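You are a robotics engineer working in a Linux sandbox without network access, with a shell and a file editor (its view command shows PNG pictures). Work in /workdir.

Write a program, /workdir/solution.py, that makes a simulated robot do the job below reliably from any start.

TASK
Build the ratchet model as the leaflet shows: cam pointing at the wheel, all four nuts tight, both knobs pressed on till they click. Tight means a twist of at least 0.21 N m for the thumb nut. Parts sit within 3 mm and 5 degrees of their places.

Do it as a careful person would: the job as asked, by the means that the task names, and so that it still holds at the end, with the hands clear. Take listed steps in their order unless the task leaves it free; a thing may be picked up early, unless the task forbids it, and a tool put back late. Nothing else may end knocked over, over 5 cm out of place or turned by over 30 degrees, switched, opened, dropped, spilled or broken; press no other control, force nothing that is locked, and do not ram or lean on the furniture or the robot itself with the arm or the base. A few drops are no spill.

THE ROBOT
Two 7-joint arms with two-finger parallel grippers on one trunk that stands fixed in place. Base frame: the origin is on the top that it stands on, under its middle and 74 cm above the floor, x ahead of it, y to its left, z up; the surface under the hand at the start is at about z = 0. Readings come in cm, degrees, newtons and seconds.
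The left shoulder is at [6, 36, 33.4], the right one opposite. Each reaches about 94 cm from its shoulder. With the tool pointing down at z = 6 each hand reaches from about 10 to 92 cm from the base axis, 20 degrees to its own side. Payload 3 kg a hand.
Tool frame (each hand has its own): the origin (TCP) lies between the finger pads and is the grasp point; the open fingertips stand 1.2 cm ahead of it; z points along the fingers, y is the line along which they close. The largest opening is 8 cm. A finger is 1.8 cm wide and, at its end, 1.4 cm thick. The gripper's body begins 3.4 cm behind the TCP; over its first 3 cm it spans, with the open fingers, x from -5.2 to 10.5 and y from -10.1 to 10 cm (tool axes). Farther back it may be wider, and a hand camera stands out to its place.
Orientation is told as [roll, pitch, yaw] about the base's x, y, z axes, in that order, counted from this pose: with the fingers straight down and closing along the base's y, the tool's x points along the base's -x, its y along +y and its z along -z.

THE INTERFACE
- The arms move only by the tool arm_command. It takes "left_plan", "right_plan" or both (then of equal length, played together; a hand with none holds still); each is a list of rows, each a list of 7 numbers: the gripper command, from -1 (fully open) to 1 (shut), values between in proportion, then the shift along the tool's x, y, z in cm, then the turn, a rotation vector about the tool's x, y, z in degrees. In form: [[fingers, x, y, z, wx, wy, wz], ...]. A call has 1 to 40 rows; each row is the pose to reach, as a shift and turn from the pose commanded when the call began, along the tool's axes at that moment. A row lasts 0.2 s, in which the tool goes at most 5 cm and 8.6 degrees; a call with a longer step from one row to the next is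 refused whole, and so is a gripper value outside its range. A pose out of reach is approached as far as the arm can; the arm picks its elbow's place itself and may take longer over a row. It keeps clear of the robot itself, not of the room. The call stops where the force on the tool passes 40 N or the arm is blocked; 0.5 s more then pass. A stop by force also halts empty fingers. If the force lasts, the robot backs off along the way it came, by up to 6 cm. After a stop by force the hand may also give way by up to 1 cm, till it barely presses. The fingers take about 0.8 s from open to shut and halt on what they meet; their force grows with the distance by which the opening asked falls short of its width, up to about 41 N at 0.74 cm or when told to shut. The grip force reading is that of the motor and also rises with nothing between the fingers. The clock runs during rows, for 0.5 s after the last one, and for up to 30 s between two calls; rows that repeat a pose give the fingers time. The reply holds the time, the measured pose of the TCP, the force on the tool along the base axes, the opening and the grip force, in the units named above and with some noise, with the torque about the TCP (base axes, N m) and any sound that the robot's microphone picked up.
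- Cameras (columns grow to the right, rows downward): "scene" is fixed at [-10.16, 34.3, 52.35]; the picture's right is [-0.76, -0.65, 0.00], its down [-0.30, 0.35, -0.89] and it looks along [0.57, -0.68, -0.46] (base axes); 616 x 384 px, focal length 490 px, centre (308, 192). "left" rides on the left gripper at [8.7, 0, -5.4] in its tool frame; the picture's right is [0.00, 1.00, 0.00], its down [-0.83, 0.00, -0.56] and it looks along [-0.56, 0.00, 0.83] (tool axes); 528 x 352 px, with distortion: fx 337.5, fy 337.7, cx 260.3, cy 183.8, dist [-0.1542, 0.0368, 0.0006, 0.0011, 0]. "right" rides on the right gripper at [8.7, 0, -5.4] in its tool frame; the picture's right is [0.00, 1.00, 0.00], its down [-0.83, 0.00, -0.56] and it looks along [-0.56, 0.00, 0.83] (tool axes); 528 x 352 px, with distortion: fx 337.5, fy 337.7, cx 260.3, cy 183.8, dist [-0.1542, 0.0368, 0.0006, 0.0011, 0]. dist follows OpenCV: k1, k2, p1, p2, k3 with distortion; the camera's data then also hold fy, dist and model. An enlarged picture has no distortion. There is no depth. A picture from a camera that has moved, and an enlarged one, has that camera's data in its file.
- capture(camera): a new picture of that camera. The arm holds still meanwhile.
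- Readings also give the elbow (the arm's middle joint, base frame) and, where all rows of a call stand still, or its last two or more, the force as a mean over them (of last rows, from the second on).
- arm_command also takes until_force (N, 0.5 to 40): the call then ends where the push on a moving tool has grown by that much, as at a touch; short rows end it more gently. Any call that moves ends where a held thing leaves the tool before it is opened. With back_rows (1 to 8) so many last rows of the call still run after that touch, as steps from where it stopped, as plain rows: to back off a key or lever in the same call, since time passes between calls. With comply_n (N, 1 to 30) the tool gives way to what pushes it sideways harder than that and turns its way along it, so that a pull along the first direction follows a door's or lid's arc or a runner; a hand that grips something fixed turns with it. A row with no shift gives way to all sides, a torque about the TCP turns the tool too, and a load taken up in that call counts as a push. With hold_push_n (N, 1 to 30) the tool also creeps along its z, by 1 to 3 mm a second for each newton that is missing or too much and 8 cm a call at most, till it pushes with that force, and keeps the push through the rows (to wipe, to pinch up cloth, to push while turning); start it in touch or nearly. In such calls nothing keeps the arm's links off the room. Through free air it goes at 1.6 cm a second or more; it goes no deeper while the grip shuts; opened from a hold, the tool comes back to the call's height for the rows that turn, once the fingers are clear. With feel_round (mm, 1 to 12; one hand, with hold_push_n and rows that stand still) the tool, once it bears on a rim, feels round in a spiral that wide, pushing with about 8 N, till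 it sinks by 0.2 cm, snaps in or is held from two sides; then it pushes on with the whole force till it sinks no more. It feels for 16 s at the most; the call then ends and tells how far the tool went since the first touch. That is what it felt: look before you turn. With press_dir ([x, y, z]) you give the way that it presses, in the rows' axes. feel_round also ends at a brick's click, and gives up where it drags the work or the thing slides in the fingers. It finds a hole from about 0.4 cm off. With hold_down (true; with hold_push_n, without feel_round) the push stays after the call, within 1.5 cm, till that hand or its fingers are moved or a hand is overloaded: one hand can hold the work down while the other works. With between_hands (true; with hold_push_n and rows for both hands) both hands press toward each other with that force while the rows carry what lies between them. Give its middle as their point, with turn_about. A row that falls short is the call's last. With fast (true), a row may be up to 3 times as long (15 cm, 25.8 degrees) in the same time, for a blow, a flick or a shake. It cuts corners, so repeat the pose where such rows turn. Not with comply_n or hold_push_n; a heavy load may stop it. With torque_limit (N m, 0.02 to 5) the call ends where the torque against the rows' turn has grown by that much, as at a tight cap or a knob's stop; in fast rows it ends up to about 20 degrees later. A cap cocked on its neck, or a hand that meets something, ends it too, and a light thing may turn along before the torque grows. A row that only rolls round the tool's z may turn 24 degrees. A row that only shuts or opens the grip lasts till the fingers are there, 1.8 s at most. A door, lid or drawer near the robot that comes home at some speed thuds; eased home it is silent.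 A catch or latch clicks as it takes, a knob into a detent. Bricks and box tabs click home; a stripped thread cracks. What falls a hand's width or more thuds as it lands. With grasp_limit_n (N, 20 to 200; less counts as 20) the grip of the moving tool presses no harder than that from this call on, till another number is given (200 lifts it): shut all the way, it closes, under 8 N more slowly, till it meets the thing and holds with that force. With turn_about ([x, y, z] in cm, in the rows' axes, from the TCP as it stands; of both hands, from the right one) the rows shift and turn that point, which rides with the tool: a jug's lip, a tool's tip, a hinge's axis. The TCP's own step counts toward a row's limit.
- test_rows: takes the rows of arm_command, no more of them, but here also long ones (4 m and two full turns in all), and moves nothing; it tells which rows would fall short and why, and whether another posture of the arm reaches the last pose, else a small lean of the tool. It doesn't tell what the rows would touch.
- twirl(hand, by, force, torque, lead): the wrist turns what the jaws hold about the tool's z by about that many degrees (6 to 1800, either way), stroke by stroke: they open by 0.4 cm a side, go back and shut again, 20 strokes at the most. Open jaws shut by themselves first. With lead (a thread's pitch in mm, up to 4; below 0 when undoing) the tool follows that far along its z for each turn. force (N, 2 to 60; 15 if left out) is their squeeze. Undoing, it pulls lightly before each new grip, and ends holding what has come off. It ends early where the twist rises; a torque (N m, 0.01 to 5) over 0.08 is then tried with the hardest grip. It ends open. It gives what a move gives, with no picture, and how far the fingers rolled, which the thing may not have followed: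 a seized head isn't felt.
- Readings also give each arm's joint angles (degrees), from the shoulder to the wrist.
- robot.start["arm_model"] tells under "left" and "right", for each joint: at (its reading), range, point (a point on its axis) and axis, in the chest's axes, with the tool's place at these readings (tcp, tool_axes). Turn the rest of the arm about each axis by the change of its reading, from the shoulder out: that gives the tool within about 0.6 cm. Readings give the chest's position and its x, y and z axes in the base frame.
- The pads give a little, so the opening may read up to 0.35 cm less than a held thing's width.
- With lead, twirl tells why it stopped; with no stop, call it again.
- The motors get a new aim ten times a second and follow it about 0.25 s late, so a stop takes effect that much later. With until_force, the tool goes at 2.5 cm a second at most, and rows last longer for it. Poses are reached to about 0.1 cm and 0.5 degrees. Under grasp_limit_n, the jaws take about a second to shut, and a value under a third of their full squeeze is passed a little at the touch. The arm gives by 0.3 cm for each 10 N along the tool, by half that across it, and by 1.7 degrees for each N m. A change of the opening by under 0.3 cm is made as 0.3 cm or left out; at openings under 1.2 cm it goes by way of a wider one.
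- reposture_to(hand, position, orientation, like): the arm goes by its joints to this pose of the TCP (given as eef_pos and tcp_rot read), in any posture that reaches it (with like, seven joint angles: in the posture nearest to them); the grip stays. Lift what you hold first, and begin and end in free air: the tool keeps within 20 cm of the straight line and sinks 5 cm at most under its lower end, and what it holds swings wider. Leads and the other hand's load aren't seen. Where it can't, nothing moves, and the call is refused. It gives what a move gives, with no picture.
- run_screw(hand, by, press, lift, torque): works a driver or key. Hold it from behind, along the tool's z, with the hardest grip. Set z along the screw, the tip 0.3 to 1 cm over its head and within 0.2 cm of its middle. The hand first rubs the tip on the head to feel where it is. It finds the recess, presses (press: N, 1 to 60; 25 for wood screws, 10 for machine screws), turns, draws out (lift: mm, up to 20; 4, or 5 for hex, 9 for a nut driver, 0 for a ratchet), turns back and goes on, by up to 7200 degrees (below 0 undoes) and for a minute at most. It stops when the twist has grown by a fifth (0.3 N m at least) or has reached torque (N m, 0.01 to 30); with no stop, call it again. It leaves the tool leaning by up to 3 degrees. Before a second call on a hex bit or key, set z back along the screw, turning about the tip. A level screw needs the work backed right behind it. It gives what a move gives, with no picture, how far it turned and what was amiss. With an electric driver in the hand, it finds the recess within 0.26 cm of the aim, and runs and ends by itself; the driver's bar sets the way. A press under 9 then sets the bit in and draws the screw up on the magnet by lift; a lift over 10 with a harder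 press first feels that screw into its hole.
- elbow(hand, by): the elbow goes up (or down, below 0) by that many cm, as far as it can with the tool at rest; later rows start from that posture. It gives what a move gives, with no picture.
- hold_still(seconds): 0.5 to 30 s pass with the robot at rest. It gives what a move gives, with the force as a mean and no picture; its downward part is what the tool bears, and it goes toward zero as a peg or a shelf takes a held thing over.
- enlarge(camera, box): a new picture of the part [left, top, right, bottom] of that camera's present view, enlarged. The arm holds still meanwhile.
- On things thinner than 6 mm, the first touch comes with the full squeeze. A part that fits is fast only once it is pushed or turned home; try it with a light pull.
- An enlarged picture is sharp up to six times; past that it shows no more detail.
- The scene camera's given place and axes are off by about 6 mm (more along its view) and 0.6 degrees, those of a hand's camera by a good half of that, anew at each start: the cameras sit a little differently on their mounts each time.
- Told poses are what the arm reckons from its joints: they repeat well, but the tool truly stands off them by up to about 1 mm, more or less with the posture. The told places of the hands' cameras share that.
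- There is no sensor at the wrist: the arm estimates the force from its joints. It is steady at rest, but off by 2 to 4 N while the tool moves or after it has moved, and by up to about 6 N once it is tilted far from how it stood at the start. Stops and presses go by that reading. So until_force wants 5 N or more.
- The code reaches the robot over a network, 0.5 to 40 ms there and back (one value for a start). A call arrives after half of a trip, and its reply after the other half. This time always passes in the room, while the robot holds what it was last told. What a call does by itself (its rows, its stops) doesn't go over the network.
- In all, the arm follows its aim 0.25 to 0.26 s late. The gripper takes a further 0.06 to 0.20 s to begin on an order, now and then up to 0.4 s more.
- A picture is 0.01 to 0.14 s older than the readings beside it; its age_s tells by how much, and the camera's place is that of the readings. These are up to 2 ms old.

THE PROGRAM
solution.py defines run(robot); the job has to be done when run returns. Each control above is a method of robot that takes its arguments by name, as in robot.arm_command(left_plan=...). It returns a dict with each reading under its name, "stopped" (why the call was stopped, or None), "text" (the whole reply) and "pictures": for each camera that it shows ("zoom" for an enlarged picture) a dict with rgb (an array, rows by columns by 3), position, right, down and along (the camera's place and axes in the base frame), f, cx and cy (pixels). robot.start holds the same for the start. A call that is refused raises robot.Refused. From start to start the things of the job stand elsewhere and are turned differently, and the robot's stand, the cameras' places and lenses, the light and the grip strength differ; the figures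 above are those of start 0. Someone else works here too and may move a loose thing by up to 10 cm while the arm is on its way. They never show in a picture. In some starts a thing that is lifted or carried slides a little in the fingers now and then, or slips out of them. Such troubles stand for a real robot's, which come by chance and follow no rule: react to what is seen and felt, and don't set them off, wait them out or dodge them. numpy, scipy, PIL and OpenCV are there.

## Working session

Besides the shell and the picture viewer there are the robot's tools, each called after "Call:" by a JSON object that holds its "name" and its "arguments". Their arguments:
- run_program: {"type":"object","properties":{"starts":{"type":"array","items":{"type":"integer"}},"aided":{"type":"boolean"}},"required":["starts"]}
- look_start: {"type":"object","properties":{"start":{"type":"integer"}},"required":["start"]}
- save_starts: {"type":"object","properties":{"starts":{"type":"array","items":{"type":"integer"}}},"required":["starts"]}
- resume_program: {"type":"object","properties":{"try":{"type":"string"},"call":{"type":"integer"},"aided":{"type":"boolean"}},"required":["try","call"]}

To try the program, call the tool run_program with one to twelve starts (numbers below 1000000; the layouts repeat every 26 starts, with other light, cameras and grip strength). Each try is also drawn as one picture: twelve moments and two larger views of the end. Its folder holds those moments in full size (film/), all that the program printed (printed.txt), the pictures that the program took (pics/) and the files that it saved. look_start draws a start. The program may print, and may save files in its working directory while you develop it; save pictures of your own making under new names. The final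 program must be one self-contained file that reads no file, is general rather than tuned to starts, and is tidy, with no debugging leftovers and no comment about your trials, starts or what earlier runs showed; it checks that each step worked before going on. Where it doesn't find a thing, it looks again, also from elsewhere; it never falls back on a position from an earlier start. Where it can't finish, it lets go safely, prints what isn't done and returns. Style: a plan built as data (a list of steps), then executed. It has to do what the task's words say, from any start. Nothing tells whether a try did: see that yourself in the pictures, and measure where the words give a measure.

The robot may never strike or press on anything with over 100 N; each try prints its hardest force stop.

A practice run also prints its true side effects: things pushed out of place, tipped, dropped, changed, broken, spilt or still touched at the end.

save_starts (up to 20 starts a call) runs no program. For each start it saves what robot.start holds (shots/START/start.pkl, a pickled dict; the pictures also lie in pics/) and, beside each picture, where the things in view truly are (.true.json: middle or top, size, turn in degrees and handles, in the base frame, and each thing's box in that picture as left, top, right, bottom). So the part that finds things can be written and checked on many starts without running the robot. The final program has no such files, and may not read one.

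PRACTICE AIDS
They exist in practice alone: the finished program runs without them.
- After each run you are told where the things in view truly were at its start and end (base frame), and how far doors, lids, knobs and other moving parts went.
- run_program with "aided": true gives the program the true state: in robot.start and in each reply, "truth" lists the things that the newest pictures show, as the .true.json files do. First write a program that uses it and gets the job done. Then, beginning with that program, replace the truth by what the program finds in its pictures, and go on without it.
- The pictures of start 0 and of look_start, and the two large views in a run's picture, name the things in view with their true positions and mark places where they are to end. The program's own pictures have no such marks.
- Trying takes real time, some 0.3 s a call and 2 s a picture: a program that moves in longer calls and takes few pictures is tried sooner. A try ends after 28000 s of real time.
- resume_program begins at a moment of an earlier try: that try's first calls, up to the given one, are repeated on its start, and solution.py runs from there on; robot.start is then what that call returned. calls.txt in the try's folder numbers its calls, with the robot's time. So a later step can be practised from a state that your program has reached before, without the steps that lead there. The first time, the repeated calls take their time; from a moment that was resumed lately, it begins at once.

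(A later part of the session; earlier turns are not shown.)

Call:
{"name": "run_program", "arguments": {"starts": [0,1,2,3,5,6,10,11,12,13,15,16], "aided": true}}

```text
start 0: the program ran to its end; ended at 1725 s after 1317 calls; force stops 2, the hardest at 40 N; side effects: none; picture: runs/056_start0/film.png
truly, at the start (base frame, cm): ratchet model base middle [33.4, -42.2, 3.7], turned -89.0 degrees; wide bronze bush middle [19.8, -37.3, 0.5], turned -49.0 degrees; toothed ratchet wheel middle [27.8, -16.1, 2.5], turned 102.0 degrees; green model pawl middle [27.2, -77.3, 1.1], turned 55.0 degrees; red model pawl middle [33.8, -71.2, 1.1], turned -111.0 degrees; yellow selector cam middle [12.8, -13.1, 2.9], turned -138.0 degrees; black spring block middle [55.3, -72.3, 1.1], turned 177.0 degrees; black spring block middle [47.4, -42.3, 1.1], turned 41.0 degrees; cover spacer middle [22.4, -54.4, 1.9], turned 57.0 degrees; cover spacer middle [63.8, -71.9, 1.9], turned -97.0 degrees; cover spacer middle [11.2, -66.9, 1.9], turned 141.0 degrees; cover spacer middle [22.0, -73.1, 1.9], turned 87.0 degrees; clear model cover middle [42.5, -17.0, 1.2], turned -90.0 degrees; thumb nut middle [29.7, -57.6, 0.8], turned 49.0 degrees; thumb nut middle [42.6, -64.1, 0.8], turned -23.0 degrees; thumb nut middle [33.8, -63.1, 0.8], turned -111.0 degrees
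truly, at the end (base frame, cm): ratchet model base middle [34.0, -42.2, 3.7], turned -93.0 degrees; toothed ratchet wheel middle [34.2, -38.4, 5.1], turned 47.0 degrees; green model pawl middle [36.8, -44.9, 2.7], turned -93.0 degrees; red model pawl middle [30.9, -44.6, 2.7], turned -92.0 degrees; yellow selector cam middle [33.9, -44.6, 4.5], turned -93.0 degrees; black spring block middle [38.7, -44.2, 2.7], turned -93.0 degrees; black spring block middle [29.1, -43.8, 2.7], turned 87.0 degrees; cover spacer middle [39.5, -51.5, 3.5], turned -149.0 degrees; cover spacer middle [40.4, -33.5, 3.5], turned 57.0 degrees; cover spacer middle [27.5, -50.8, 3.5], turned 76.0 degrees; cover spacer middle [28.5, -32.8, 3.5], turned -109.0 degrees; clear model cover middle [34.1, -42.1, 6.5], turned -93.0 degrees; thumb nut middle [39.5, -51.5, 6.6], turned 45.0 degrees; thumb nut middle [28.5, -32.9, 6.6], turned -153.0 degrees; thumb nut middle [27.5, -50.8, 6.6], turned -155.0 degrees; thumb nut middle [40.5, -33.5, 6.6], turned 140.0 degrees
79 put the bush on the main post: reposture_to was refused: it found no way there; nothing moved | 103 put the bush on the main post: the right hand fell short | 143 put the bush on the main post: the right hand fell short | 184 put the bush on the main post: the bush slipped out of the fingers | 251 put the wheel on the bush: reposture_to was refused: it found no way there; nothing moved | 267 put the wheel on the bush: reposture_to was refused: it found no way there; nothing moved | 326 put the green pawl on its pin: the green pawl is not where it was | 1725 DONE | 1725 real 1539s

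start 1: the program ran to its end; ended at 2064 s after 1740 calls; force stops 0; side effects: none; picture: runs/056_start1/film.png
truly, at the start (base frame, cm): ratchet model base middle [26.9, -39.1, 3.7], turned -13.0 degrees; wide bronze bush middle [17.1, -7.4, 0.5], turned 21.0 degrees; toothed ratchet wheel middle [20.2, -21.3, 2.5], turned -66.0 degrees; green model pawl middle [40.4, -70.6, 1.1], turned -73.0 degrees; red model pawl middle [26.5, -59.3, 1.1], turned 6.0 degrees; yellow selector cam middle [24.7, -5.3, 2.9], turned -147.0 degrees; black spring block middle [29.8, -71.7, 1.1], turned 155.0 degrees; cover spacer middle [44.9, -60.1, 1.9], turned -53.0 degrees; cover spacer middle [38.7, -80.4, 1.9], turned -79.0 degrees; cover spacer middle [40.7, -59.5, 1.9], turned -35.0 degrees; cover spacer middle [45.9, -77.0, 1.9], turned 61.0 degrees; clear model cover middle [39.6, -12.6, 1.2], turned -71.0 degrees; thumb nut middle [41.6, -53.2, 0.8], turned -100.0 degrees; thumb nut middle [34.9, -55.8, 0.8], turned 79.0 degrees; thumb nut middle [34.8, -63.5, 0.8], turned -102.0 degrees; thumb nut middle [24.6, -70.9, 0.8], turned -88.0 degrees
truly, at the end (base frame, cm): ratchet model base middle [38.2, -33.2, 3.7], turned -4.0 degrees; toothed ratchet wheel middle [34.5, -33.0, 5.1], turned 30.0 degrees; green model pawl middle [41.0, -30.4, 2.7], turned -5.0 degrees; red model pawl middle [40.6, -36.4, 2.7], turned -5.0 degrees; yellow selector cam middle [40.7, -33.4, 4.5], turned -4.0 degrees; black spring block middle [40.3, -28.5, 2.7], turned -4.0 degrees; black spring block middle [39.6, -38.1, 2.7], turned 176.0 degrees; cover spacer middle [46.7, -39.9, 3.5], turned -48.0 degrees; cover spacer middle [29.7, -26.7, 3.5],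 turned -124.0 degrees; cover spacer middle [47.7, -27.9, 3.5], turned 159.0 degrees; cover spacer middle [28.8, -38.6, 3.5], turned -95.0 degrees; clear model cover middle [38.2, -33.3, 6.5], turned -4.0 degrees; thumb nut middle [47.6, -27.9, 6.6], turned 124.0 degrees; thumb nut middle [46.8, -39.9, 6.6], turned -117.0 degrees; thumb nut middle [28.8, -38.6, 6.6], turned -71.0 degrees; thumb nut middle [29.7, -26.6, 6.6], turned 103.0 degrees
231 put the bush on the main post: the bush is not where it was | 423 put the cam between the pawls, pointing at the wheel: the cam does not sit well | 724 put the cover on the spacers: this hold does not bring the cover to its place | 1878 tighten nut 4: the nut does not come tight | 2064 DONE | 2064 real 1686s

start 2: the program ran to its end; ended at 938 s after 1097 calls; force stops 0; side effects: none; picture: runs/056_start2/film.png
truly, at the start (base frame, cm): ratchet model base middle [22.5, -36.0, 3.7], turned 83.0 degrees; wide bronze bush middle [27.8, -18.7, 0.5], turned 30.0 degrees; toothed ratchet wheel middle [16.4, -11.6, 2.5], turned 52.0 degrees; green model pawl middle [56.8, -65.0, 1.1], turned 47.0 degrees; red model pawl middle [36.5, -45.9, 1.1], turned -133.0 degrees; yellow selector cam middle [25.9, -6.3, 2.9], turned 65.0 degrees; black spring block middle [44.9, -43.7, 1.1], turned 135.0 degrees; cover spacer middle [45.3, -70.4, 1.9], turned 12.0 degrees; cover spacer middle [29.4, -58.3, 1.9], turned -65.0 degrees; cover spacer middle [65.3, -63.2, 1.9], turned 17.0 degrees; clear model cover middle [42.3, -5.2, 1.2], turned -96.0 degrees; thumb nut middle [38.3, -33.2, 0.8], turned 87.0 degrees; thumb nut middle [39.0, -53.5, 0.8], turned -110.0 degrees; thumb nut middle [34.6,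 -61.7, 0.8], turned -4.0 degrees; big purple knob middle [35.9, -26.8, 1.6], turned 83.0 degrees; small yellow knob middle [47.7, -32.6, 1.1], turned 116.0 degrees
truly, at the end (base frame, cm): ratchet model base middle [30.7, -29.5, 3.7], turned 75.0 degrees; wide bronze bush middle [27.6, -30.4, 2.1], turned -54.0 degrees; toothed ratchet wheel middle [16.4, -11.6, 2.5], turned 52.0 degrees; green model pawl middle [56.8, -65.0, 1.1], turned 47.0 degrees; red model pawl middle [36.5, -45.9, 1.1], turned -133.0 degrees; yellow selector cam middle [25.9, -6.3, 2.9], turned 65.0 degrees; black spring block middle [44.9, -43.7, 1.1], turned 135.0 degrees; cover spacer middle [29.4, -58.3, 1.9], turned -65.0 degrees; cover spacer middle [65.3, -63.2, 1.9], turned 17.0 degrees; clear model cover middle [42.3, -5.2, 1.2], turned -96.0 degrees; thumb nut middle [48.0, -62.8, 0.8], turned 61.0 degrees; thumb nut middle [39.0, -53.5, 0.8], turned -110.0 degrees; thumb nut middle [34.6, -61.7, 0.8], turned -4.0 degrees; big purple knob middle [43.2, -58.5, 1.6], turned -15.0 degrees; small yellow knob middle [47.7, -32.6, 1.1], turned 116.0 degrees; display sign middle [35.0, 13.0, 6.0], turned 0.0 degrees
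279 put the bush on the main post: the bush slipped out of the fingers | 445 put the bush on the main post: no bush was found | 529 put the bush on the main post: no bush was found | 609 put the bush on the main post: no bush was found | 690 put the bush on the main post: no bush was found | 777 put the bush on the main post: no bush was found | 858 put the bush on the main post: no bush was found | 938 put the bush on the main post: no bush was found | 938 GAVE UP 2 | 938 real 1056s

start 3: the program ran to its end; ended at 972 s after 1057 calls; force stops 0; side effects: none; picture: runs/056_start3/film.png
truly, at the start (base frame, cm): ratchet model base middle [20.2, -15.2, 3.7], turned 79.0 degrees; wide bronze bush middle [16.4, 7.9, 0.5], turned -19.0 degrees; toothed ratchet wheel middle [24.5, 4.6, 2.5], turned -82.0 degrees; green model pawl middle [18.3, -44.6, 1.1], turned 122.0 degrees; red model pawl middle [32.4, -59.4, 1.1], turned 23.0 degrees; yellow selector cam middle [26.8, 14.3, 2.9], turned -147.0 degrees; black spring block middle [50.5, -47.8, 1.1], turned 176.0 degrees; cover spacer middle [24.5, -33.4, 1.9], turned 79.0 degrees; cover spacer middle [37.4, -24.4, 1.9], turned 142.0 degrees; cover spacer middle [35.7, -35.2, 1.9], turned -161.0 degrees; cover spacer middle [43.1, -25.5, 1.9], turned 43.0 degrees; clear model cover middle [40.0, -1.6, 1.2], turned -93.0 degrees; thumb nut middle [43.5, -30.5, 0.8], turned -13.0 degrees; thumb nut middle [43.7, -39.3, 0.8], turned -18.0 degrees; thumb nut middle [26.8, -52.1, 0.8], turned -127.0 degrees; thumb nut middle [39.8, -53.1, 0.8], turned -118.0 degrees
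truly, at the end (base frame, cm): ratchet model base middle [20.2, -15.2, 3.7], turned 79.0 degrees; toothed ratchet wheel middle [19.5, -18.9, 5.1], turned -33.0 degrees; green model pawl middle [17.8, -12.0, 2.7], turned 78.0 degrees; red model pawl middle [24.4, -8.5, 2.7], turned 151.0 degrees; yellow selector cam middle [26.8, 14.3, 2.9], turned -147.0 degrees; black spring block middle [50.5, -47.8, 1.1], turned 176.0 degrees; cover spacer middle [24.5, -33.4, 1.9], turned 79.0 degrees; cover spacer middle [37.4, -24.4, 1.9], turned 142.0 degrees; cover spacer middle [35.7, -35.2, 1.9], turned -161.0 degrees; cover spacer middle [43.1, -25.5, 1.9], turned 43.0 degrees; clear model cover middle [40.0, -1.6, 1.2], turned -93.0 degrees; thumb nut middle [43.5, -30.5, 0.8], turned -13.0 degrees; thumb nut middle [43.7, -39.3, 0.8], turned -18.0 degrees; thumb nut middle [26.8, -52.1, 0.8], turned -127.0 degrees; thumb nut middle [39.8, -53.1, 0.8], turned -118.0 degrees; big purple knob middle [36.0, -18.7, 1.6], turned 9.0 degrees
167 put the green pawl on its pin: the right hand fell short | 212 put the green pawl on its pin: the green pawl is not between the fingers | 237 put the green pawl on its pin: the right hand fell short | 281 put the green pawl on its pin: the right hand fell short | 327 put the green pawl on its pin: the right hand fell short | 513 put the red pawl on its pin: the red pawl is not between the fingers | 542 put the red pawl on its pin: the red pawl slipped out of the fingers | 664 put the red pawl on its pin: no red pawl was found | 725 put the red pawl on its pin: no red pawl was found | 787 put the red pawl on its pin: no red pawl was found | 852 put the red pawl on its pin: no red pawl was found | 912 put the red pawl on its pin: no red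 pawl was found | 972 put the red pawl on its pin: no red pawl was found | 972 GAVE UP 5 | 972 real 1095s

start 5: the program ran to its end; ended at 705 s after 1250 calls; force stops 1, the hardest at 40 N; side effects: none; picture: runs/056_start5/film.png
truly, at the start (base frame, cm): ratchet model base middle [19.7, -15.9, 3.7], turned -173.0 degrees; wide bronze bush middle [8.7, 0.5, 0.5], turned 148.0 degrees; toothed ratchet wheel middle [19.4, 1.4, 2.5], turned 130.0 degrees; green model pawl middle [42.5, -15.9, 1.1], turned 175.0 degrees; red model pawl middle [28.1, -43.1, 1.1], turned 41.0 degrees; yellow selector cam middle [29.6, 4.9, 2.9], turned -69.0 degrees; black spring block middle [47.2, -30.1, 1.1], turned -46.0 degrees; black spring block middle [51.5, -45.1, 1.1], turned 101.0 degrees; cover spacer middle [19.5, -27.4, 1.9], turned -64.0 degrees; cover spacer middle [39.6, -46.7, 1.9], turned 59.0 degrees; cover spacer middle [37.2, -9.5, 1.9], turned -109.0 degrees; cover spacer middle [34.4, -35.6, 1.9], turned -15.0 degrees; clear model cover middle [42.7, 14.7, 1.2], turned -89.0 degrees; thumb nut middle [31.3, -30.8, 0.8], turned 89.0 degrees; thumb nut middle [41.2, -33.1, 0.8], turned 139.0 degrees; thumb nut middle [22.9, -32.8, 0.8], turned -138.0 degrees
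truly, at the end (base frame, cm): ratchet model base middle [23.2, -14.4, 3.7], turned -165.0 degrees; wide bronze bush middle [27.5, -15.6, 2.9], turned 170.0 degrees; toothed ratchet wheel middle [19.4, 1.4, 2.5], turned 130.0 degrees; red model pawl middle [28.1, -43.1, 1.1], turned 41.0 degrees; yellow selector cam middle [29.6, 4.9, 2.9], turned -69.0 degrees; black spring block middle [47.2, -30.1, 1.1], turned -46.0 degrees; cover spacer middle [19.5, -27.4, 1.9], turned -64.0 degrees; cover spacer middle [34.4, -35.6, 1.9], turned -15.0 degrees; clear model cover middle [42.7, 14.7, 1.2], turned -89.0 degrees; thumb nut middle [31.3, -30.8, 0.8], turned 89.0 degrees; thumb nut middle [22.9, -32.8, 0.8], turned -138.0 degrees; big purple knob middle [38.3, -1.5, 1.6], turned -80.0 degrees; display sign middle [35.0, 33.0, 6.0], turned 0.0 degrees; stepped display side middle [31.0, 40.0, 10.1], turned -90.0 degrees; slotted panel rest middle [35.0, 40.0, 1.3], turned -90.0 degrees; stepped display side middle [31.0, 47.0, 10.1], turned -90.0 degrees
169 put the bush on the main post: the bush slipped out of the fingers | 301 put the bush on the main post: no bush was found | 369 put the bush on the main post: no bush was found | 434 put the bush on the main post: no bush was found | 504 put the bush on the main post: no bush was found | 571 put the bush on the main post: no bush was found | 639 put the bush on the main post: no bush was found | 705 put the bush on the main post: no bush was found | 705 GAVE UP 2 | 705 real 876s

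start 6: the program ran to its end; ended at 1710 s after 1338 calls; force stops 1, the hardest at 40 N; side effects: none; picture: runs/056_start6/film.png
truly, at the start (base frame, cm): ratchet model base middle [30.6, -32.1, 3.7], turned -89.0 degrees; wide bronze bush middle [13.6, -18.0, 0.5], turned 12.0 degrees; toothed ratchet wheel middle [26.0, -2.5, 2.5], turned -85.0 degrees; yellow selector cam middle [15.4, 3.0, 2.9], turned 174.0 degrees; black spring block middle [12.5, -25.6, 1.1], turned -33.0 degrees; black spring block middle [44.8, -54.1, 1.1], turned -91.0 degrees; cover spacer middle [49.3, -40.1, 1.9], turned -38.0 degrees; cover spacer middle [37.0, -52.3, 1.9], turned 155.0 degrees; cover spacer middle [46.5, -48.6, 1.9], turned -125.0 degrees; clear model cover middle [41.5, -5.8, 1.2], turned -93.0 degrees; thumb nut middle [28.6, -46.3, 0.8], turned -105.0 degrees; thumb nut middle [35.8, -47.6, 0.8], turned -137.0 degrees; thumb nut middle [38.9, -60.6, 0.8], turned 134.0 degrees; thumb nut middle [45.6, -66.4, 0.8], turned -56.0 degrees; big purple knob middle [47.8, -29.1, 1.6], turned 131.0 degrees; small yellow knob middle [43.7, -40.3, 1.1], turned 113.0 degrees
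truly, at the end (base frame, cm): ratchet model base middle [34.9, -30.3, 3.7], turned -88.0 degrees; toothed ratchet wheel middle [34.8, -26.5, 5.1], turned 73.0 degrees; green model pawl middle [38.0, -32.8, 2.7], turned -88.0 degrees; red model pawl middle [32.0, -32.9, 2.7], turned -88.0 degrees; yellow selector cam middle [34.9, -32.8, 4.5], turned -88.0 degrees; black spring block middle [30.2, -32.2, 2.7], turned 92.0 degrees; black spring block middle [39.7, -31.9, 2.7], turned -88.0 degrees; cover spacer middle [41.1, -39.1, 3.5], turned 98.0 degrees; cover spacer middle [28.7, -21.5, 3.5], turned 143.0 degrees; cover spacer middle [40.6, -21.2, 3.5], turned 64.0 degrees; cover spacer middle [29.2, -39.5, 3.5], turned 154.0 degrees; clear model cover middle [35.0, -30.2, 6.5], turned -88.0 degrees; thumb nut middle [29.1, -39.5, 6.6], turned -110.0 degrees; thumb nut middle [41.1, -39.1, 6.6], turned -107.0 degrees; thumb nut middle [28.7, -21.5, 6.6], turned -7.0 degrees; thumb nut middle [40.7, -21.1, 6.6], turned -147.0 degrees
236 put the red pawl on its pin: the red pawl is not where it was | 425 put the spring block beside the red pawl: the right hand fell short | 599 put the spacer on stud 2: the right hand fell short | 790 make room for the nuts: the yellow knob is not where it was | 1024 put the thumb nut on stud 2: the thumb nut is not where it was | 1710 DONE | 1710 real 1406s

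start 10: the program ran to its end; ended at 642 s after 426 calls; force stops 0; side effects: none; picture: runs/056_start10/film.png
truly, at the start (base frame, cm): ratchet model base middle [22.4, -16.1, 3.7], turned 77.0 degrees; wide bronze bush middle [24.4, 0.3, 0.5], turned 171.0 degrees; toothed ratchet wheel middle [20.5, 8.9, 2.5], turned 114.0 degrees; green model pawl middle [27.4, -42.8, 1.1], turned 7.0 degrees; red model pawl middle [22.9, -37.1, 1.1], turned -164.0 degrees; black spring block middle [15.3, -44.3, 1.1], turned -3.0 degrees; black spring block middle [49.7, -40.6, 1.1], turned -147.0 degrees; cover spacer middle [47.5, -4.8, 1.9], turned 37.0 degrees; cover spacer middle [31.6, 2.0, 1.9], turned -172.0 degrees; cover spacer middle [39.4, -15.7, 1.9], turned -42.0 degrees; cover spacer middle [41.4, -39.2, 1.9], turned -135.0 degrees; clear model cover middle [42.5, 13.0, 1.2], turned -90.0 degrees; thumb nut middle [32.5, -31.6, 0.8], turned -81.0 degrees; thumb nut middle [45.8, -31.2, 0.8], turned -87.0 degrees; thumb nut middle [35.9, -40.9, 0.8], turned -83.0 degrees; thumb nut middle [27.9, -48.1, 0.8], turned 51.0 degrees
truly, at the end (base frame, cm): ratchet model base middle [22.4, -16.1, 3.7], turned 77.0 degrees; toothed ratchet wheel middle [21.6, -19.8, 5.1], turned -178.0 degrees; green model pawl middle [20.1, -12.8, 2.7], turned 77.0 degrees; red model pawl middle [26.0, -14.2, 2.7], turned 78.0 degrees; yellow selector cam middle [23.0, -13.7, 4.5], turned 76.0 degrees; black spring block middle [15.3, -44.3, 1.1], turned -3.0 degrees; black spring block middle [18.1, -13.3, 2.7], turned 77.0 degrees; cover spacer middle [47.5, -4.8, 1.9], turned 37.0 degrees; cover spacer middle [31.6, 2.0, 1.9], turned -172.0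 degrees; cover spacer middle [39.4, -15.7, 1.9], turned -42.0 degrees; cover spacer middle [41.4, -39.2, 1.9], turned -135.0 degrees; clear model cover middle [42.5, 13.0, 1.2], turned -90.0 degrees; thumb nut middle [32.5, -31.6, 0.8], turned -81.0 degrees; thumb nut middle [45.8, -31.2, 0.8], turned -87.0 degrees; thumb nut middle [35.9, -40.9, 0.8], turned -83.0 degrees; thumb nut middle [27.9, -48.1, 0.8], turned 51.0 degrees
the spring block beside the green pawl: the right hand fell short | 486 put the spring block beside the red pawl: the right hand fell short | 496 put the spring block beside the red pawl: no way was found to bring the spring block to its place | 521 put the spring block beside the red pawl: no way was found to bring the spring block to its place | 544 put the spring block beside the red pawl: no way was found to bring the spring block to its place | 569 put the spring block beside the red pawl: no way was found to bring the spring block to its place | 594 put the spring block beside the red pawl: no way was found to bring the spring block to its place | 618 put the spring block beside the red pawl: no way was found to bring the spring block to its place | 642 put the spring block beside the red pawl: no way was found to bring the spring block to its place | 642 GAVE UP 8 | 642 real 1028s

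start 11: the program ran to its end; ended at 282 s after 231 calls; force stops 0; side effects: none; picture: runs/056_start11/film.png
truly, at the start (base frame, cm): ratchet model base middle [32.5, -17.0, 3.7], turned -90.0 degrees; wide bronze bush middle [18.1, -31.5, 0.5], turned -69.0 degrees; toothed ratchet wheel middle [16.4, -8.5, 2.5], turned -53.0 degrees; green model pawl middle [18.9, -48.9, 1.1], turned 111.0 degrees; red model pawl middle [35.7, -45.9, 1.1], turned 12.0 degrees; yellow selector cam middle [14.5, 15.2, 2.9], turned -45.0 degrees; black spring block middle [34.3, -53.0, 1.1], turned -86.0 degrees; black spring block middle [18.5, -26.1, 1.1], turned -112.0 degrees; cover spacer middle [14.2, -19.8, 1.9], turned 128.0 degrees; cover spacer middle [23.3, -37.4, 1.9], turned 91.0 degrees; cover spacer middle [43.6, -21.6, 1.9], turned -67.0 degrees; cover spacer middle [25.9, -44.4, 1.9], turned -167.0 degrees; clear model cover middle [36.4, 8.8, 1.2], turned -92.0 degrees; thumb nut middle [30.0, -34.7, 0.8], turned -118.0 degrees; thumb nut middle [47.4, -40.4, 0.8], turned -60.0 degrees; thumb nut middle [37.4, -37.0, 0.8], turned -110.0 degrees
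truly, at the end (base frame, cm): ratchet model base middle [32.5, -17.0, 3.7], turned -90.0 degrees; wide bronze bush middle [18.1, -31.5, 0.5], turned -69.0 degrees; toothed ratchet wheel middle [16.4, -8.5, 2.5], turned -53.0 degrees; green model pawl middle [18.9, -48.9, 1.1], turned 111.0 degrees; red model pawl middle [35.7, -45.9, 1.1], turned 12.0 degrees; yellow selector cam middle [14.5, 15.2, 2.9], turned -45.0 degrees; black spring block middle [34.3, -53.0, 1.1], turned -86.0 degrees; black spring block middle [18.5, -26.1, 1.1], turned -112.0 degrees; cover spacer middle [14.2, -19.8, 1.9], turned 128.0 degrees; cover spacer middle [23.3, -37.4, 1.9], turned 91.0 degrees; cover spacer middle [43.6, -21.6, 1.9], turned -67.0 degrees; cover spacer middle [25.9, -44.4, 1.9], turned -167.0 degrees; clear model cover middle [36.4, 8.8, 1.2], turned -92.0 degrees; thumb nut middle [30.0, -34.7, 0.8], turned -118.0 degrees; thumb nut middle [47.4, -40.4, 0.8], turned -60.0 degrees; thumb nut middle [37.4, -37.0, 0.8], turned -110.0 degrees
102 put the bush on the main post: the right hand fell short | 132 put the bush on the main post: the right hand fell short | 202 put the bush on the main post: the left hand fell short | 207 put the bush on the main post: no way was found to bring the bush to its place | 227 put the bush on the main post: no way was found to bring the bush to its place | 245 put the bush on the main post: no way was found to bring the bush to its place | 262 put the bush on the main post: no way was found to bring the bush to its place | 282 put the bush on the main post: no way was found to bring the bush to its place | 282 GAVE UP 2 | 282 real 636s

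start 12: the program ran to its end; ended at 1745 s after 1379 calls; force stops 2, the hardest at 40 N; side effects: none; picture: runs/056_start12/film.png
truly, at the start (base frame, cm): ratchet model base middle [29.7, -31.0, 3.7], turned -98.0 degrees; wide bronze bush middle [8.0, -16.8, 0.5], turned -163.0 degrees; toothed ratchet wheel middle [26.2, -3.1, 2.5], turned 8.0 degrees; green model pawl middle [47.7, -54.5, 1.1], turned -1.0 degrees; red model pawl middle [25.7, -63.6, 1.1], turned -94.0 degrees; yellow selector cam middle [28.5, 5.6, 2.9], turned -55.0 degrees; black spring block middle [22.0, -54.1, 1.1], turned -157.0 degrees; black spring block middle [41.1, -56.7, 1.1], turned -80.0 degrees; cover spacer middle [36.7, -48.1, 1.9], turned 165.0 degrees; cover spacer middle [33.3, -64.3, 1.9], turned 163.0 degrees; cover spacer middle [27.5, -49.2, 1.9], turned 4.0 degrees; cover spacer middle [52.8, -62.2, 1.9], turned -163.0 degrees; clear model cover middle [42.8, -4.6, 1.2], turned -89.0 degrees; thumb nut middle [42.5, -47.7, 0.8], turned -98.0 degrees; thumb nut middle [36.2, -54.4, 0.8], turned 152.0 degrees; thumb nut middle [27.3, -53.8, 0.8], turned -113.0 degrees
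truly, at the end (base frame, cm): ratchet model base middle [34.5, -17.9, 3.7], turned -130.0 degrees; toothed ratchet wheel middle [36.9, -15.0, 5.1], turned 136.0 degrees; green model pawl middle [35.2, -21.8, 2.7], turned -131.0 degrees; red model pawl middle [30.6, -18.0, 2.7], turned -130.0 degrees; yellow selector cam middle [33.0, -19.8, 4.5], turned -130.0 degrees; black spring block middle [29.7, -16.3, 2.7], turned 50.0 degrees; black spring block middle [37.1, -22.3, 2.7], turned -129.0 degrees; cover spacer middle [35.6, -7.1, 3.5], turned 149.0 degrees; cover spacer middle [44.8, -14.8, 3.5], turned 90.0 degrees; clear model cover middle [34.4, -17.9, 6.5], turned -129.0 degrees; thumb nut middle [33.4, -28.7, 6.6], turned -39.0 degrees; thumb nut middle [35.6, -7.1, 6.6], turned -75.0 degrees; thumb nut middle [44.9, -14.8, 6.6], turned -86.0 degrees; big purple knob middle [36.9, -15.0, 7.7], turned -63.0 degrees; small yellow knob middle [32.6, -20.2, 7.2], turned -174.0 degrees
267 put the cam between the pawls, pointing at the wheel: the cam stands otherwise than was thought | 288 put the cam between the pawls, pointing at the wheel: this hold does not bring the cam to its place | 486 put the spacer on stud 2: this hold does not bring the spacer to its place | 547 put the spacer on stud 2: reposture_to was refused: it found no way there; nothing moved | 603 put the spacer on stud 2: this hold does not bring the spacer to its place | 1745 DONE | 1745 real 1395s

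start 13: the program ran to its end; ended at 1835 s after 2217 calls; force stops 0; side effects: none; picture: runs/056_start13/film.png
truly, at the start (base frame, cm): ratchet model base middle [30.9, -40.0, 3.7], turned 22.0 degrees; wide bronze bush middle [28.3, -4.7, 0.5], turned 44.0 degrees; toothed ratchet wheel middle [27.3, -17.7, 2.5], turned -106.0 degrees; green model pawl middle [14.0, -63.4, 1.1], turned -28.0 degrees; red model pawl middle [15.5, -75.2, 1.1], turned -95.0 degrees; yellow selector cam middle [14.4, -16.3, 2.9], turned -24.0 degrees; black spring block middle [53.0, -72.8, 1.1], turned 136.0 degrees; black spring block middle [12.2, -51.6, 1.1], turned 54.0 degrees; cover spacer middle [49.7, -29.4, 1.9], turned -15.0 degrees; cover spacer middle [39.2, -61.5, 1.9], turned -103.0 degrees; cover spacer middle [26.5, -59.1, 1.9], turned 79.0 degrees; cover spacer middle [41.5, -57.6, 1.9], turned -109.0 degrees; clear model cover middle [42.1, -13.0, 1.2], turned -86.0 degrees; thumb nut middle [31.6, -55.8, 0.8], turned 96.0 degrees; thumb nut middle [44.9, -61.9, 0.8], turned -173.0 degrees; thumb nut middle [31.3, -63.6, 0.8], turned -70.0 degrees
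truly, at the end (base frame, cm): ratchet model base middle [34.0, -39.1, 3.7], turned 11.0 degrees; toothed ratchet wheel middle [30.2, -39.8, 5.1], turned 109.0 degrees; green model pawl middle [36.0, -35.6, 2.7], turned 10.0 degrees; red model pawl middle [37.1, -41.6, 2.7], turned 11.0 degrees; yellow selector cam middle [36.4, -38.6, 4.5], turned 9.0 degrees; black spring block middle [36.6, -43.5, 2.7], turned -169.0 degrees; black spring block middle [34.9, -33.9, 2.7], turned 11.0 degrees; cover spacer middle [26.6, -21.5, 0.9], turned 79.0 degrees; cover spacer middle [44.0, -43.3, 3.5], turned 139.0 degrees; cover spacer middle [26.2, -46.6, 3.5], turned -99.0 degrees; cover spacer middle [41.7, -31.5, 3.5], turned 56.0 degrees; clear model cover middle [42.1, -13.0, 1.2], turned -86.0 degrees; thumb nut middle [31.6, -55.8, 0.8], turned 96.0 degrees; thumb nut middle [44.9, -61.9, 0.8], turned -173.0 degrees; thumb nut middle [31.3, -63.6, 0.8], turned -70.0 degrees; thumb nut middle [45.7, -74.9, 0.8], turned -41.0 degrees
242 put the cam between the pawls, pointing at the wheel: the cam stands otherwise than was thought | 267 put the cam between the pawls, pointing at the wheel: the cam stands otherwise than was thought | 457 make room for the spacers: the spacer slipped out of the fingers | 1051 put the spacer on stud 4: no spacer was found | 1168 put the spacer on stud 4: no spacer was found | 1273 put the spacer on stud 4: no spacer was found | 1383 put the spacer on stud 4: no spacer was found | 1498 put the spacer on stud 4: no spacer was found | 1608 put the spacer on stud 4: no spacer was found | 1722 put the spacer on stud 4: no spacer was found | 1834 put the spacer on stud 4: no spacer was found | 1834 GAVE UP 13 | 1834 real 1841s

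start 15: the program ran to its end; ended at 1733 s after 1288 calls; force stops 0; side effects: none; picture: runs/056_start15/film.png
truly, at the start (base frame, cm): ratchet model base middle [24.9, -9.9, 3.7], turned 5.0 degrees; wide bronze bush middle [39.2, -0.2, 0.5], turned 16.0 degrees; toothed ratchet wheel middle [12.5, 9.7, 2.5], turned 4.0 degrees; green model pawl middle [21.1, -38.9, 1.1], turned 108.0 degrees; red model pawl middle [17.5, -26.9, 1.1], turned 132.0 degrees; yellow selector cam middle [25.1, 5.9, 2.9], turned -66.0 degrees; black spring block middle [46.1, -16.9, 1.1], turned 89.0 degrees; black spring block middle [46.5, -48.7, 1.1], turned -73.0 degrees; cover spacer middle [25.3, -28.5, 1.9], turned -144.0 degrees; cover spacer middle [48.8, -36.4, 1.9], turned -67.0 degrees; cover spacer middle [22.4, -47.7, 1.9], turned -175.0 degrees; cover spacer middle [32.4, -22.8, 1.9], turned -37.0 degrees; clear model cover middle [39.3, 16.7, 1.2], turned -95.0 degrees; thumb nut middle [37.7, -27.6, 0.8], turned -139.0 degrees; thumb nut middle [46.7, -31.6, 0.8], turned 122.0 degrees; thumb nut middle [39.8, -39.2, 0.8], turned 42.0 degrees
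truly, at the end (base frame, cm): ratchet model base middle [25.5, -8.7, 3.7], turned -3.0 degrees; toothed ratchet wheel middle [21.8, -8.5, 5.1], turned 152.0 degrees; green model pawl middle [28.3, -5.9, 2.7], turned -3.0 degrees; red model pawl middle [28.0, -11.8, 2.7], turned -3.0 degrees; yellow selector cam middle [27.9, -8.8, 4.5], turned -3.0 degrees; black spring block middle [27.6, -4.0, 2.7], turned -3.0 degrees; black spring block middle [27.1, -13.6, 2.7], turned 177.0 degrees; cover spacer middle [34.1, -15.2, 3.5], turned 115.0 degrees; cover spacer middle [34.8, -3.2, 3.5], turned -56.0 degrees; clear model cover middle [25.4, -8.8, 6.5], turned -3.0 degrees; thumb nut middle [34.8, -3.2, 6.6], turned 10.0 degrees; thumb nut middle [34.2, -15.2, 6.6], turned -140.0 degrees; thumb nut middle [16.9, -2.2, 6.6], turned -151.0 degrees; thumb nut middle [16.2, -14.2, 6.6], turned -158.0 degrees; big purple knob middle [21.8, -8.5, 7.7], turned 127.0 degrees; small yellow knob middle [28.5, -8.8, 7.2], turned -66.0 degrees
254 put the red pawl on its pin: the right hand fell short | 292 put the red pawl on its pin: the right hand fell short | 666 put the spacer on stud 3: reposture_to was refused: it found no way there; nothing moved | 745 put the spacer on stud 4: reposture_to was refused: it found no way there; nothing moved | 1246 put the thumb nut on stud 3: the thumb nut is not where it was | 1733 DONE | 1733 real 1535s

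start 16: the program ran to its end; ended at 644 s after 417 calls; force stops 0; side effects: none; picture: runs/056_start16/film.png
truly, at the start (base frame, cm): ratchet model base middle [32.7, -6.3, 3.7], turned -91.0 degrees; wide bronze bush middle [11.3, -10.9, 0.5], turned -131.0 degrees; toothed ratchet wheel middle [14.0, 10.9, 2.5], turned -30.0 degrees; green model pawl middle [28.2, -25.4, 1.1], turned 68.0 degrees; red model pawl middle [42.6, -24.3, 1.1], turned -114.0 degrees; yellow selector cam middle [29.3, 15.7, 2.9], turned 117.0 degrees; black spring block middle [50.7, -43.4, 1.1], turned 8.0 degrees; black spring block middle [15.4, -26.9, 1.1], turned -112.0 degrees; cover spacer middle [22.3, -20.6, 1.9], turned 63.0 degrees; cover spacer middle [42.9, -48.6, 1.9], turned -63.0 degrees; cover spacer middle [59.2, -44.1, 1.9], turned -133.0 degrees; cover spacer middle [47.1, -35.3, 1.9], turned 18.0 degrees; clear model cover middle [45.8, 20.9, 1.2], turned 2.0 degrees; thumb nut middle [35.5, -23.8, 0.8], turned 33.0 degrees; thumb nut middle [36.1, -30.9, 0.8], turned 125.0 degrees; thumb nut middle [38.3, -36.9, 0.8], turned -73.0 degrees
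truly, at the end (base frame, cm): ratchet model base middle [32.7, -6.3, 3.7], turned -91.0 degrees; toothed ratchet wheel middle [32.8, -2.4, 5.1], turned -107.0 degrees; green model pawl middle [35.7, -9.0, 2.7], turned -92.0 degrees; red model pawl middle [29.6, -8.8, 2.7], turned -90.0 degrees; yellow selector cam middle [32.7, -8.7, 4.5], turned -92.0 degrees; black spring block middle [37.5, -8.2, 2.7], turned -92.0 degrees; black spring block middle [12.8, -27.1, 1.1], turned -66.0 degrees; cover spacer middle [22.3, -20.6, 1.9], turned 63.0 degrees; cover spacer middle [42.9, -48.6, 1.9], turned -63.0 degrees; cover spacer middle [59.2, -44.1, 1.9], turned -133.0 degrees; cover spacer middle [47.1, -35.3, 1.9], turned 18.0 degrees; clear model cover middle [45.8, 20.9, 1.2], turned 2.0 degrees; thumb nut middle [35.5, -23.8, 0.8], turned 33.0 degrees; thumb nut middle [36.1, -30.9, 0.8], turned 125.0 degrees; thumb nut middle [38.3, -36.9, 0.8], turned -73.0 degrees; thumb nut middle [26.3, -41.6, 0.8], turned 37.0 degrees
331 put the spring block beside the red pawl: the right hand fell short | 366 put the spring block beside the red pawl: reposture_to was refused: it found no way there; nothing moved | 404 put the spring block beside the red pawl: reposture_to was refused: it found no way there; nothing moved | 452 put the spring block beside the red pawl: the spring block is not between the fingers | 537 put the spring block beside the red pawl: the left hand fell short | 582 put the spring block beside the red pawl: the right hand fell short | 637 put the spring block beside the red pawl: the left hand fell short | 644 put the spring block beside the red pawl: no way was found to bring the spring block to its place | 644 GAVE UP 8 | 644 real 1010s
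```

```bash
cd /workdir; for s in 0 3 6 10 11 15 16 12; do echo "== $s"; grep -B2 -E "fell short|refused" runs/056_start$s/dbg.txt | grep -E "take |STOP|refused" | cut -c1-175 | sed 's/reposture_to was refused.*/REFUSED/; s/put the [a-z ]*: //'; done | head -70; ls runs/056_start0; head -c 600 runs/056_start0/calls.txt
```

```text
== 0
  74   take bush right lean -12 lift [0. 0. 5.] cost 78/37 
  79 REFUSED
  88   take bush right lean -12 lift [ 8.   -0.09  7.  ] cost 92/33 
 112   take bush right lean 0 lift [ 8.   -0.09  7.  ] cost 128/12 ROUGH
 241   take wheel right lean 0 lift [ 0.   0.  10.5] cost 60/38 
 251 REFUSED
 258   take wheel right lean 0 lift [ 0.   0.  10.5] cost 64/43 
 267 REFUSED
== 3
 148   take green pawl right lean 45 lift [ 0.   0.  10.5] cost 71/13 
 223   take green pawl right lean 45 lift [ 5.12 -3.13 10.5 ] cost 65/9 
 245   take green pawl right lean 0 lift [ 8.   -0.21  7.  ] cost 98/7 ROUGH
 293   take green pawl right lean 0 lift [ 7.96 -0.78  7.  ] cost 111/9 ROUGH
== 6
 404   take spring block right lean 45 lift [ 3.23  5.06 10.5 ] cost 49/9 
 588   take spacer right lean 12 lift [0. 0. 5.] cost 66/46 
== 10
 305   take spring block right lean 36 lift [ 7.98 -0.52  7.  ] cost 133/12 ROUGH
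 449   take spring block right lean 36 lift [ 5.99 -0.28 10.5 ] cost 114/15 ROUGH
== 11
  89   take bush right lean 36 lift [ 3.89  4.57 10.5 ] cost 84/23 
 108   take bush right lean 45 lift [ 3.89  4.57 10.5 ] cost 78/32 ROUGH
== 15
 227   take red pawl right lean 0 lift [4.46 6.64 7.  ] cost 106/6 ROUGH
 263   take red pawl right lean 0 lift [7.85 1.54 7.  ] cost 115/9 ROUGH
 658   take spacer right lean -12 lift [0. 0. 5.] cost 114/49 
 666 put the spacer on stud 3: REFUSED
 718   take spacer right lean -12 lift [0. 0. 5.] cost 121/16 
 745 put the spacer on stud 4: REFUSED
== 16
 298   take spring block right lean 0 lift [3.05 7.4  7.  ] cost 128/20 ROUGH
 339   take spring block right lean -12 lift [0. 0. 5.] cost 78/25 ROUGH
 366 REFUSED
 374   take spring block right lean -12 lift [0. 0. 5.] cost 91/25 ROUGH
 404 REFUSED
 544   take spring block right lean 45 lift [ 3.47  4.9  10.5 ] cost 85/13 ROUGH
 588   take spring block left lean 45 lift [ 2.17  5.59 10.5 ] cost 72/26 ROUGH
== 12
 547 put the spacer on stud 2: REFUSED
calls.txt
ckpt.pkl
dbg.txt
film
film.png
log.pkl
pics
printed.txt
solution.py
survey.pkl
1 4.0 s arm_command
2 6.2 s reposture_to
3 9.1 s reposture_to
4 10.8 s arm_command
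5 12.3 s reposture_to
6 15.3 s reposture_to
7 17.1 s reposture_to
8 18.2 s hold_still
9 18.2 s enlarge
10 18.2 s enlarge
11 18.3 s enlarge
12 18.3 s enlarge
13 18.7 s enlarge
14 19.4 s enlarge
15 19.9 s enlarge
16 20.5 s enlarge
17 20.8 s enlarge
18 21.2 s enlarge
19 22.3 s enlarge
20 24.7 s enlarge
21 25.0 s enlarge
22 25.1 s enlarge
23 25.3 s enlarge
24 25.5 s enlarge
25 25.7 s enlarge
26 25.9 s enlarge
27 26.0 s enlarge
28 26.1 s enlarge
29 26.3 s enlarge
30 26.4 s enlarge
31 26.7 s enlarge
32 26.9 s enlarge
```

```bash
cd /workdir; for s in 0 2 3 5 13; do echo "== $s"; grep -B8 -E "slipped" runs/056_start$s/dbg.txt | cut -c1-150 | grep -v SOUND| tail -6; done; for s in 4 8 9; do echo "== $s"; grep -B5 -E "slipped" runs/053_start$s/dbg.txt | cut -c1-150 | grep -v SOUND| tail -4; done
```

```text
== 0
 151   take bush right lean -12 lift [ 8.   -0.09  7.  ] cost 119/22 ROUGH
 175    64 hover bush [ 19.92 -37.3    0.01  -0.92] d [ 0.05  0.02  0.   -0.28] 1.00/1.00 T [19.8, -37.3, 0.5] -49.0 t0
 182    width 2.46 40.9
 184    STOP stopped in row 6 (right hand): the held thing left the tool; the commanded pose is now the measured one
 184    STOP stopped in row 6 (right hand): the held thing left the tool; the commanded pose is now the measured one
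 184 put the bush on the main post: the bush slipped out of the fingers
== 2
 264    width 2.46 38.6
 275    42 hold bush [ 29.77 -32.98  10.39  74.76] d [-0.06 -0.04 -0.11 -0.01] 0.71/0.72 T [29.8, -32.9, 10.8] 104.0 t1
 275    43 base base [ 30.73 -29.45   0.03  74.62] d [-0.1  -0.16 -0.02 -0.07] 1.00/0.74 T [30.7, -29.5, 3.7] 75.0 t0
 279    STOP stopped in row 3 (right hand): the held thing left the tool; the commanded pose is now the measured one
 279    STOP stopped in row 3 (right hand): the held thing left the tool; the commanded pose is now the measured one
 279 put the bush on the main post: the bush slipped out of the fingers
== 3
 525    82 hover red pawl [30.51  1.55 -0.01 25.11] d [ 0.14 -0.02 -0.01 -0.17] 0.99/1.00 T [28.6, 0.6, 1.1] 26.0 t0
 530    83 grasp red pawl [30.45  1.53 -0.08 25.81] d [-0.07 -0.02 -0.07  0.71] 0.98/0.71 T [28.6, 0.6, 1.1] 26.0 t0
 534    width 1.91 45.2
 542    STOP stopped (right hand): the held thing left the tool; the commanded pose is now the measured one
 542    STOP stopped (right hand): the held thing left the tool; the commanded pose is now the measured one
 542 put the red pawl on its pin: the red pawl slipped out of the fingers
== 5
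 165    44 hold bush [ 27.1  -12.87   5.04  29.84] d [0.07 0.44 0.07 0.01] 0.74/0.87 T [26.9, -13.9, 5.4] 179.0 t0
 165    45 base base [  23.33  -14.28   -0.1  -165.23] d [ 0.   -0.01 -0.01 -0.01] 0.99/0.56 T [23.2, -14.4, 3.7] -165.0 t0
 167    down 2.89 [-3.3  2.3  0.5]
 169    STOP stopped in row 4 (right hand): the force on the tool passed its limit at 40 N (the readings are from after the
 169    STOP stopped in row 4 (right hand): the force on the tool passed its limit at 40 N (the readings are from after the
 169 put the bush on the main post: the bush slipped out of the fingers
== 13
 440    123 hover spacer [ 49.78 -29.38   0.02 -39.13] d [ -0.15  -0.16   0.02 -28.62] 0.89/0.91 T [49.7, -29.4, 1.9] -15.0 t0
 445    124 grasp spacer [ 49.76 -29.37   0.01  -9.57] d [-0.02  0.01 -0.    0.95] 0.96/0.81 T [49.7, -29.4, 1.9] -15.0 t0
 448    width 1.73 31.4
 457    STOP stopped (right hand): the held thing left the tool; the commanded pose is now the measured one
 457    STOP stopped (right hand): the held thing left the tool; the commanded pose is now the measured one
 457 make room for the spacers: the spacer slipped out of the fingers
== 4
 561    width 2.73 44.9
 565    STOP stopped (right hand): the held thing left the tool; the commanded pose is now the measured one
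 565    STOP stopped (right hand): the held thing left the tool; the commanded pose is now the measured one
 565 put the thumb nut on stud 1: the thumb nut slipped out of the fingers
== 8
 352    width 1.72 41.1
 356    STOP stopped (right hand): the held thing left the tool; the commanded pose is now the measured one
 356    STOP stopped (right hand): the held thing left the tool; the commanded pose is now the measured one
 356 put the spacer on stud 1: the spacer slipped out of the fingers
== 9
 304    width 1.12 27.9
 308    STOP stopped (right hand): the held thing left the tool; the commanded pose is now the measured one
 308    STOP stopped (right hand): the held thing left the tool; the commanded pose is now the measured one
 308 put the cam between the pawls, pointing at the wheel: the cam slipped out of the fingers
```

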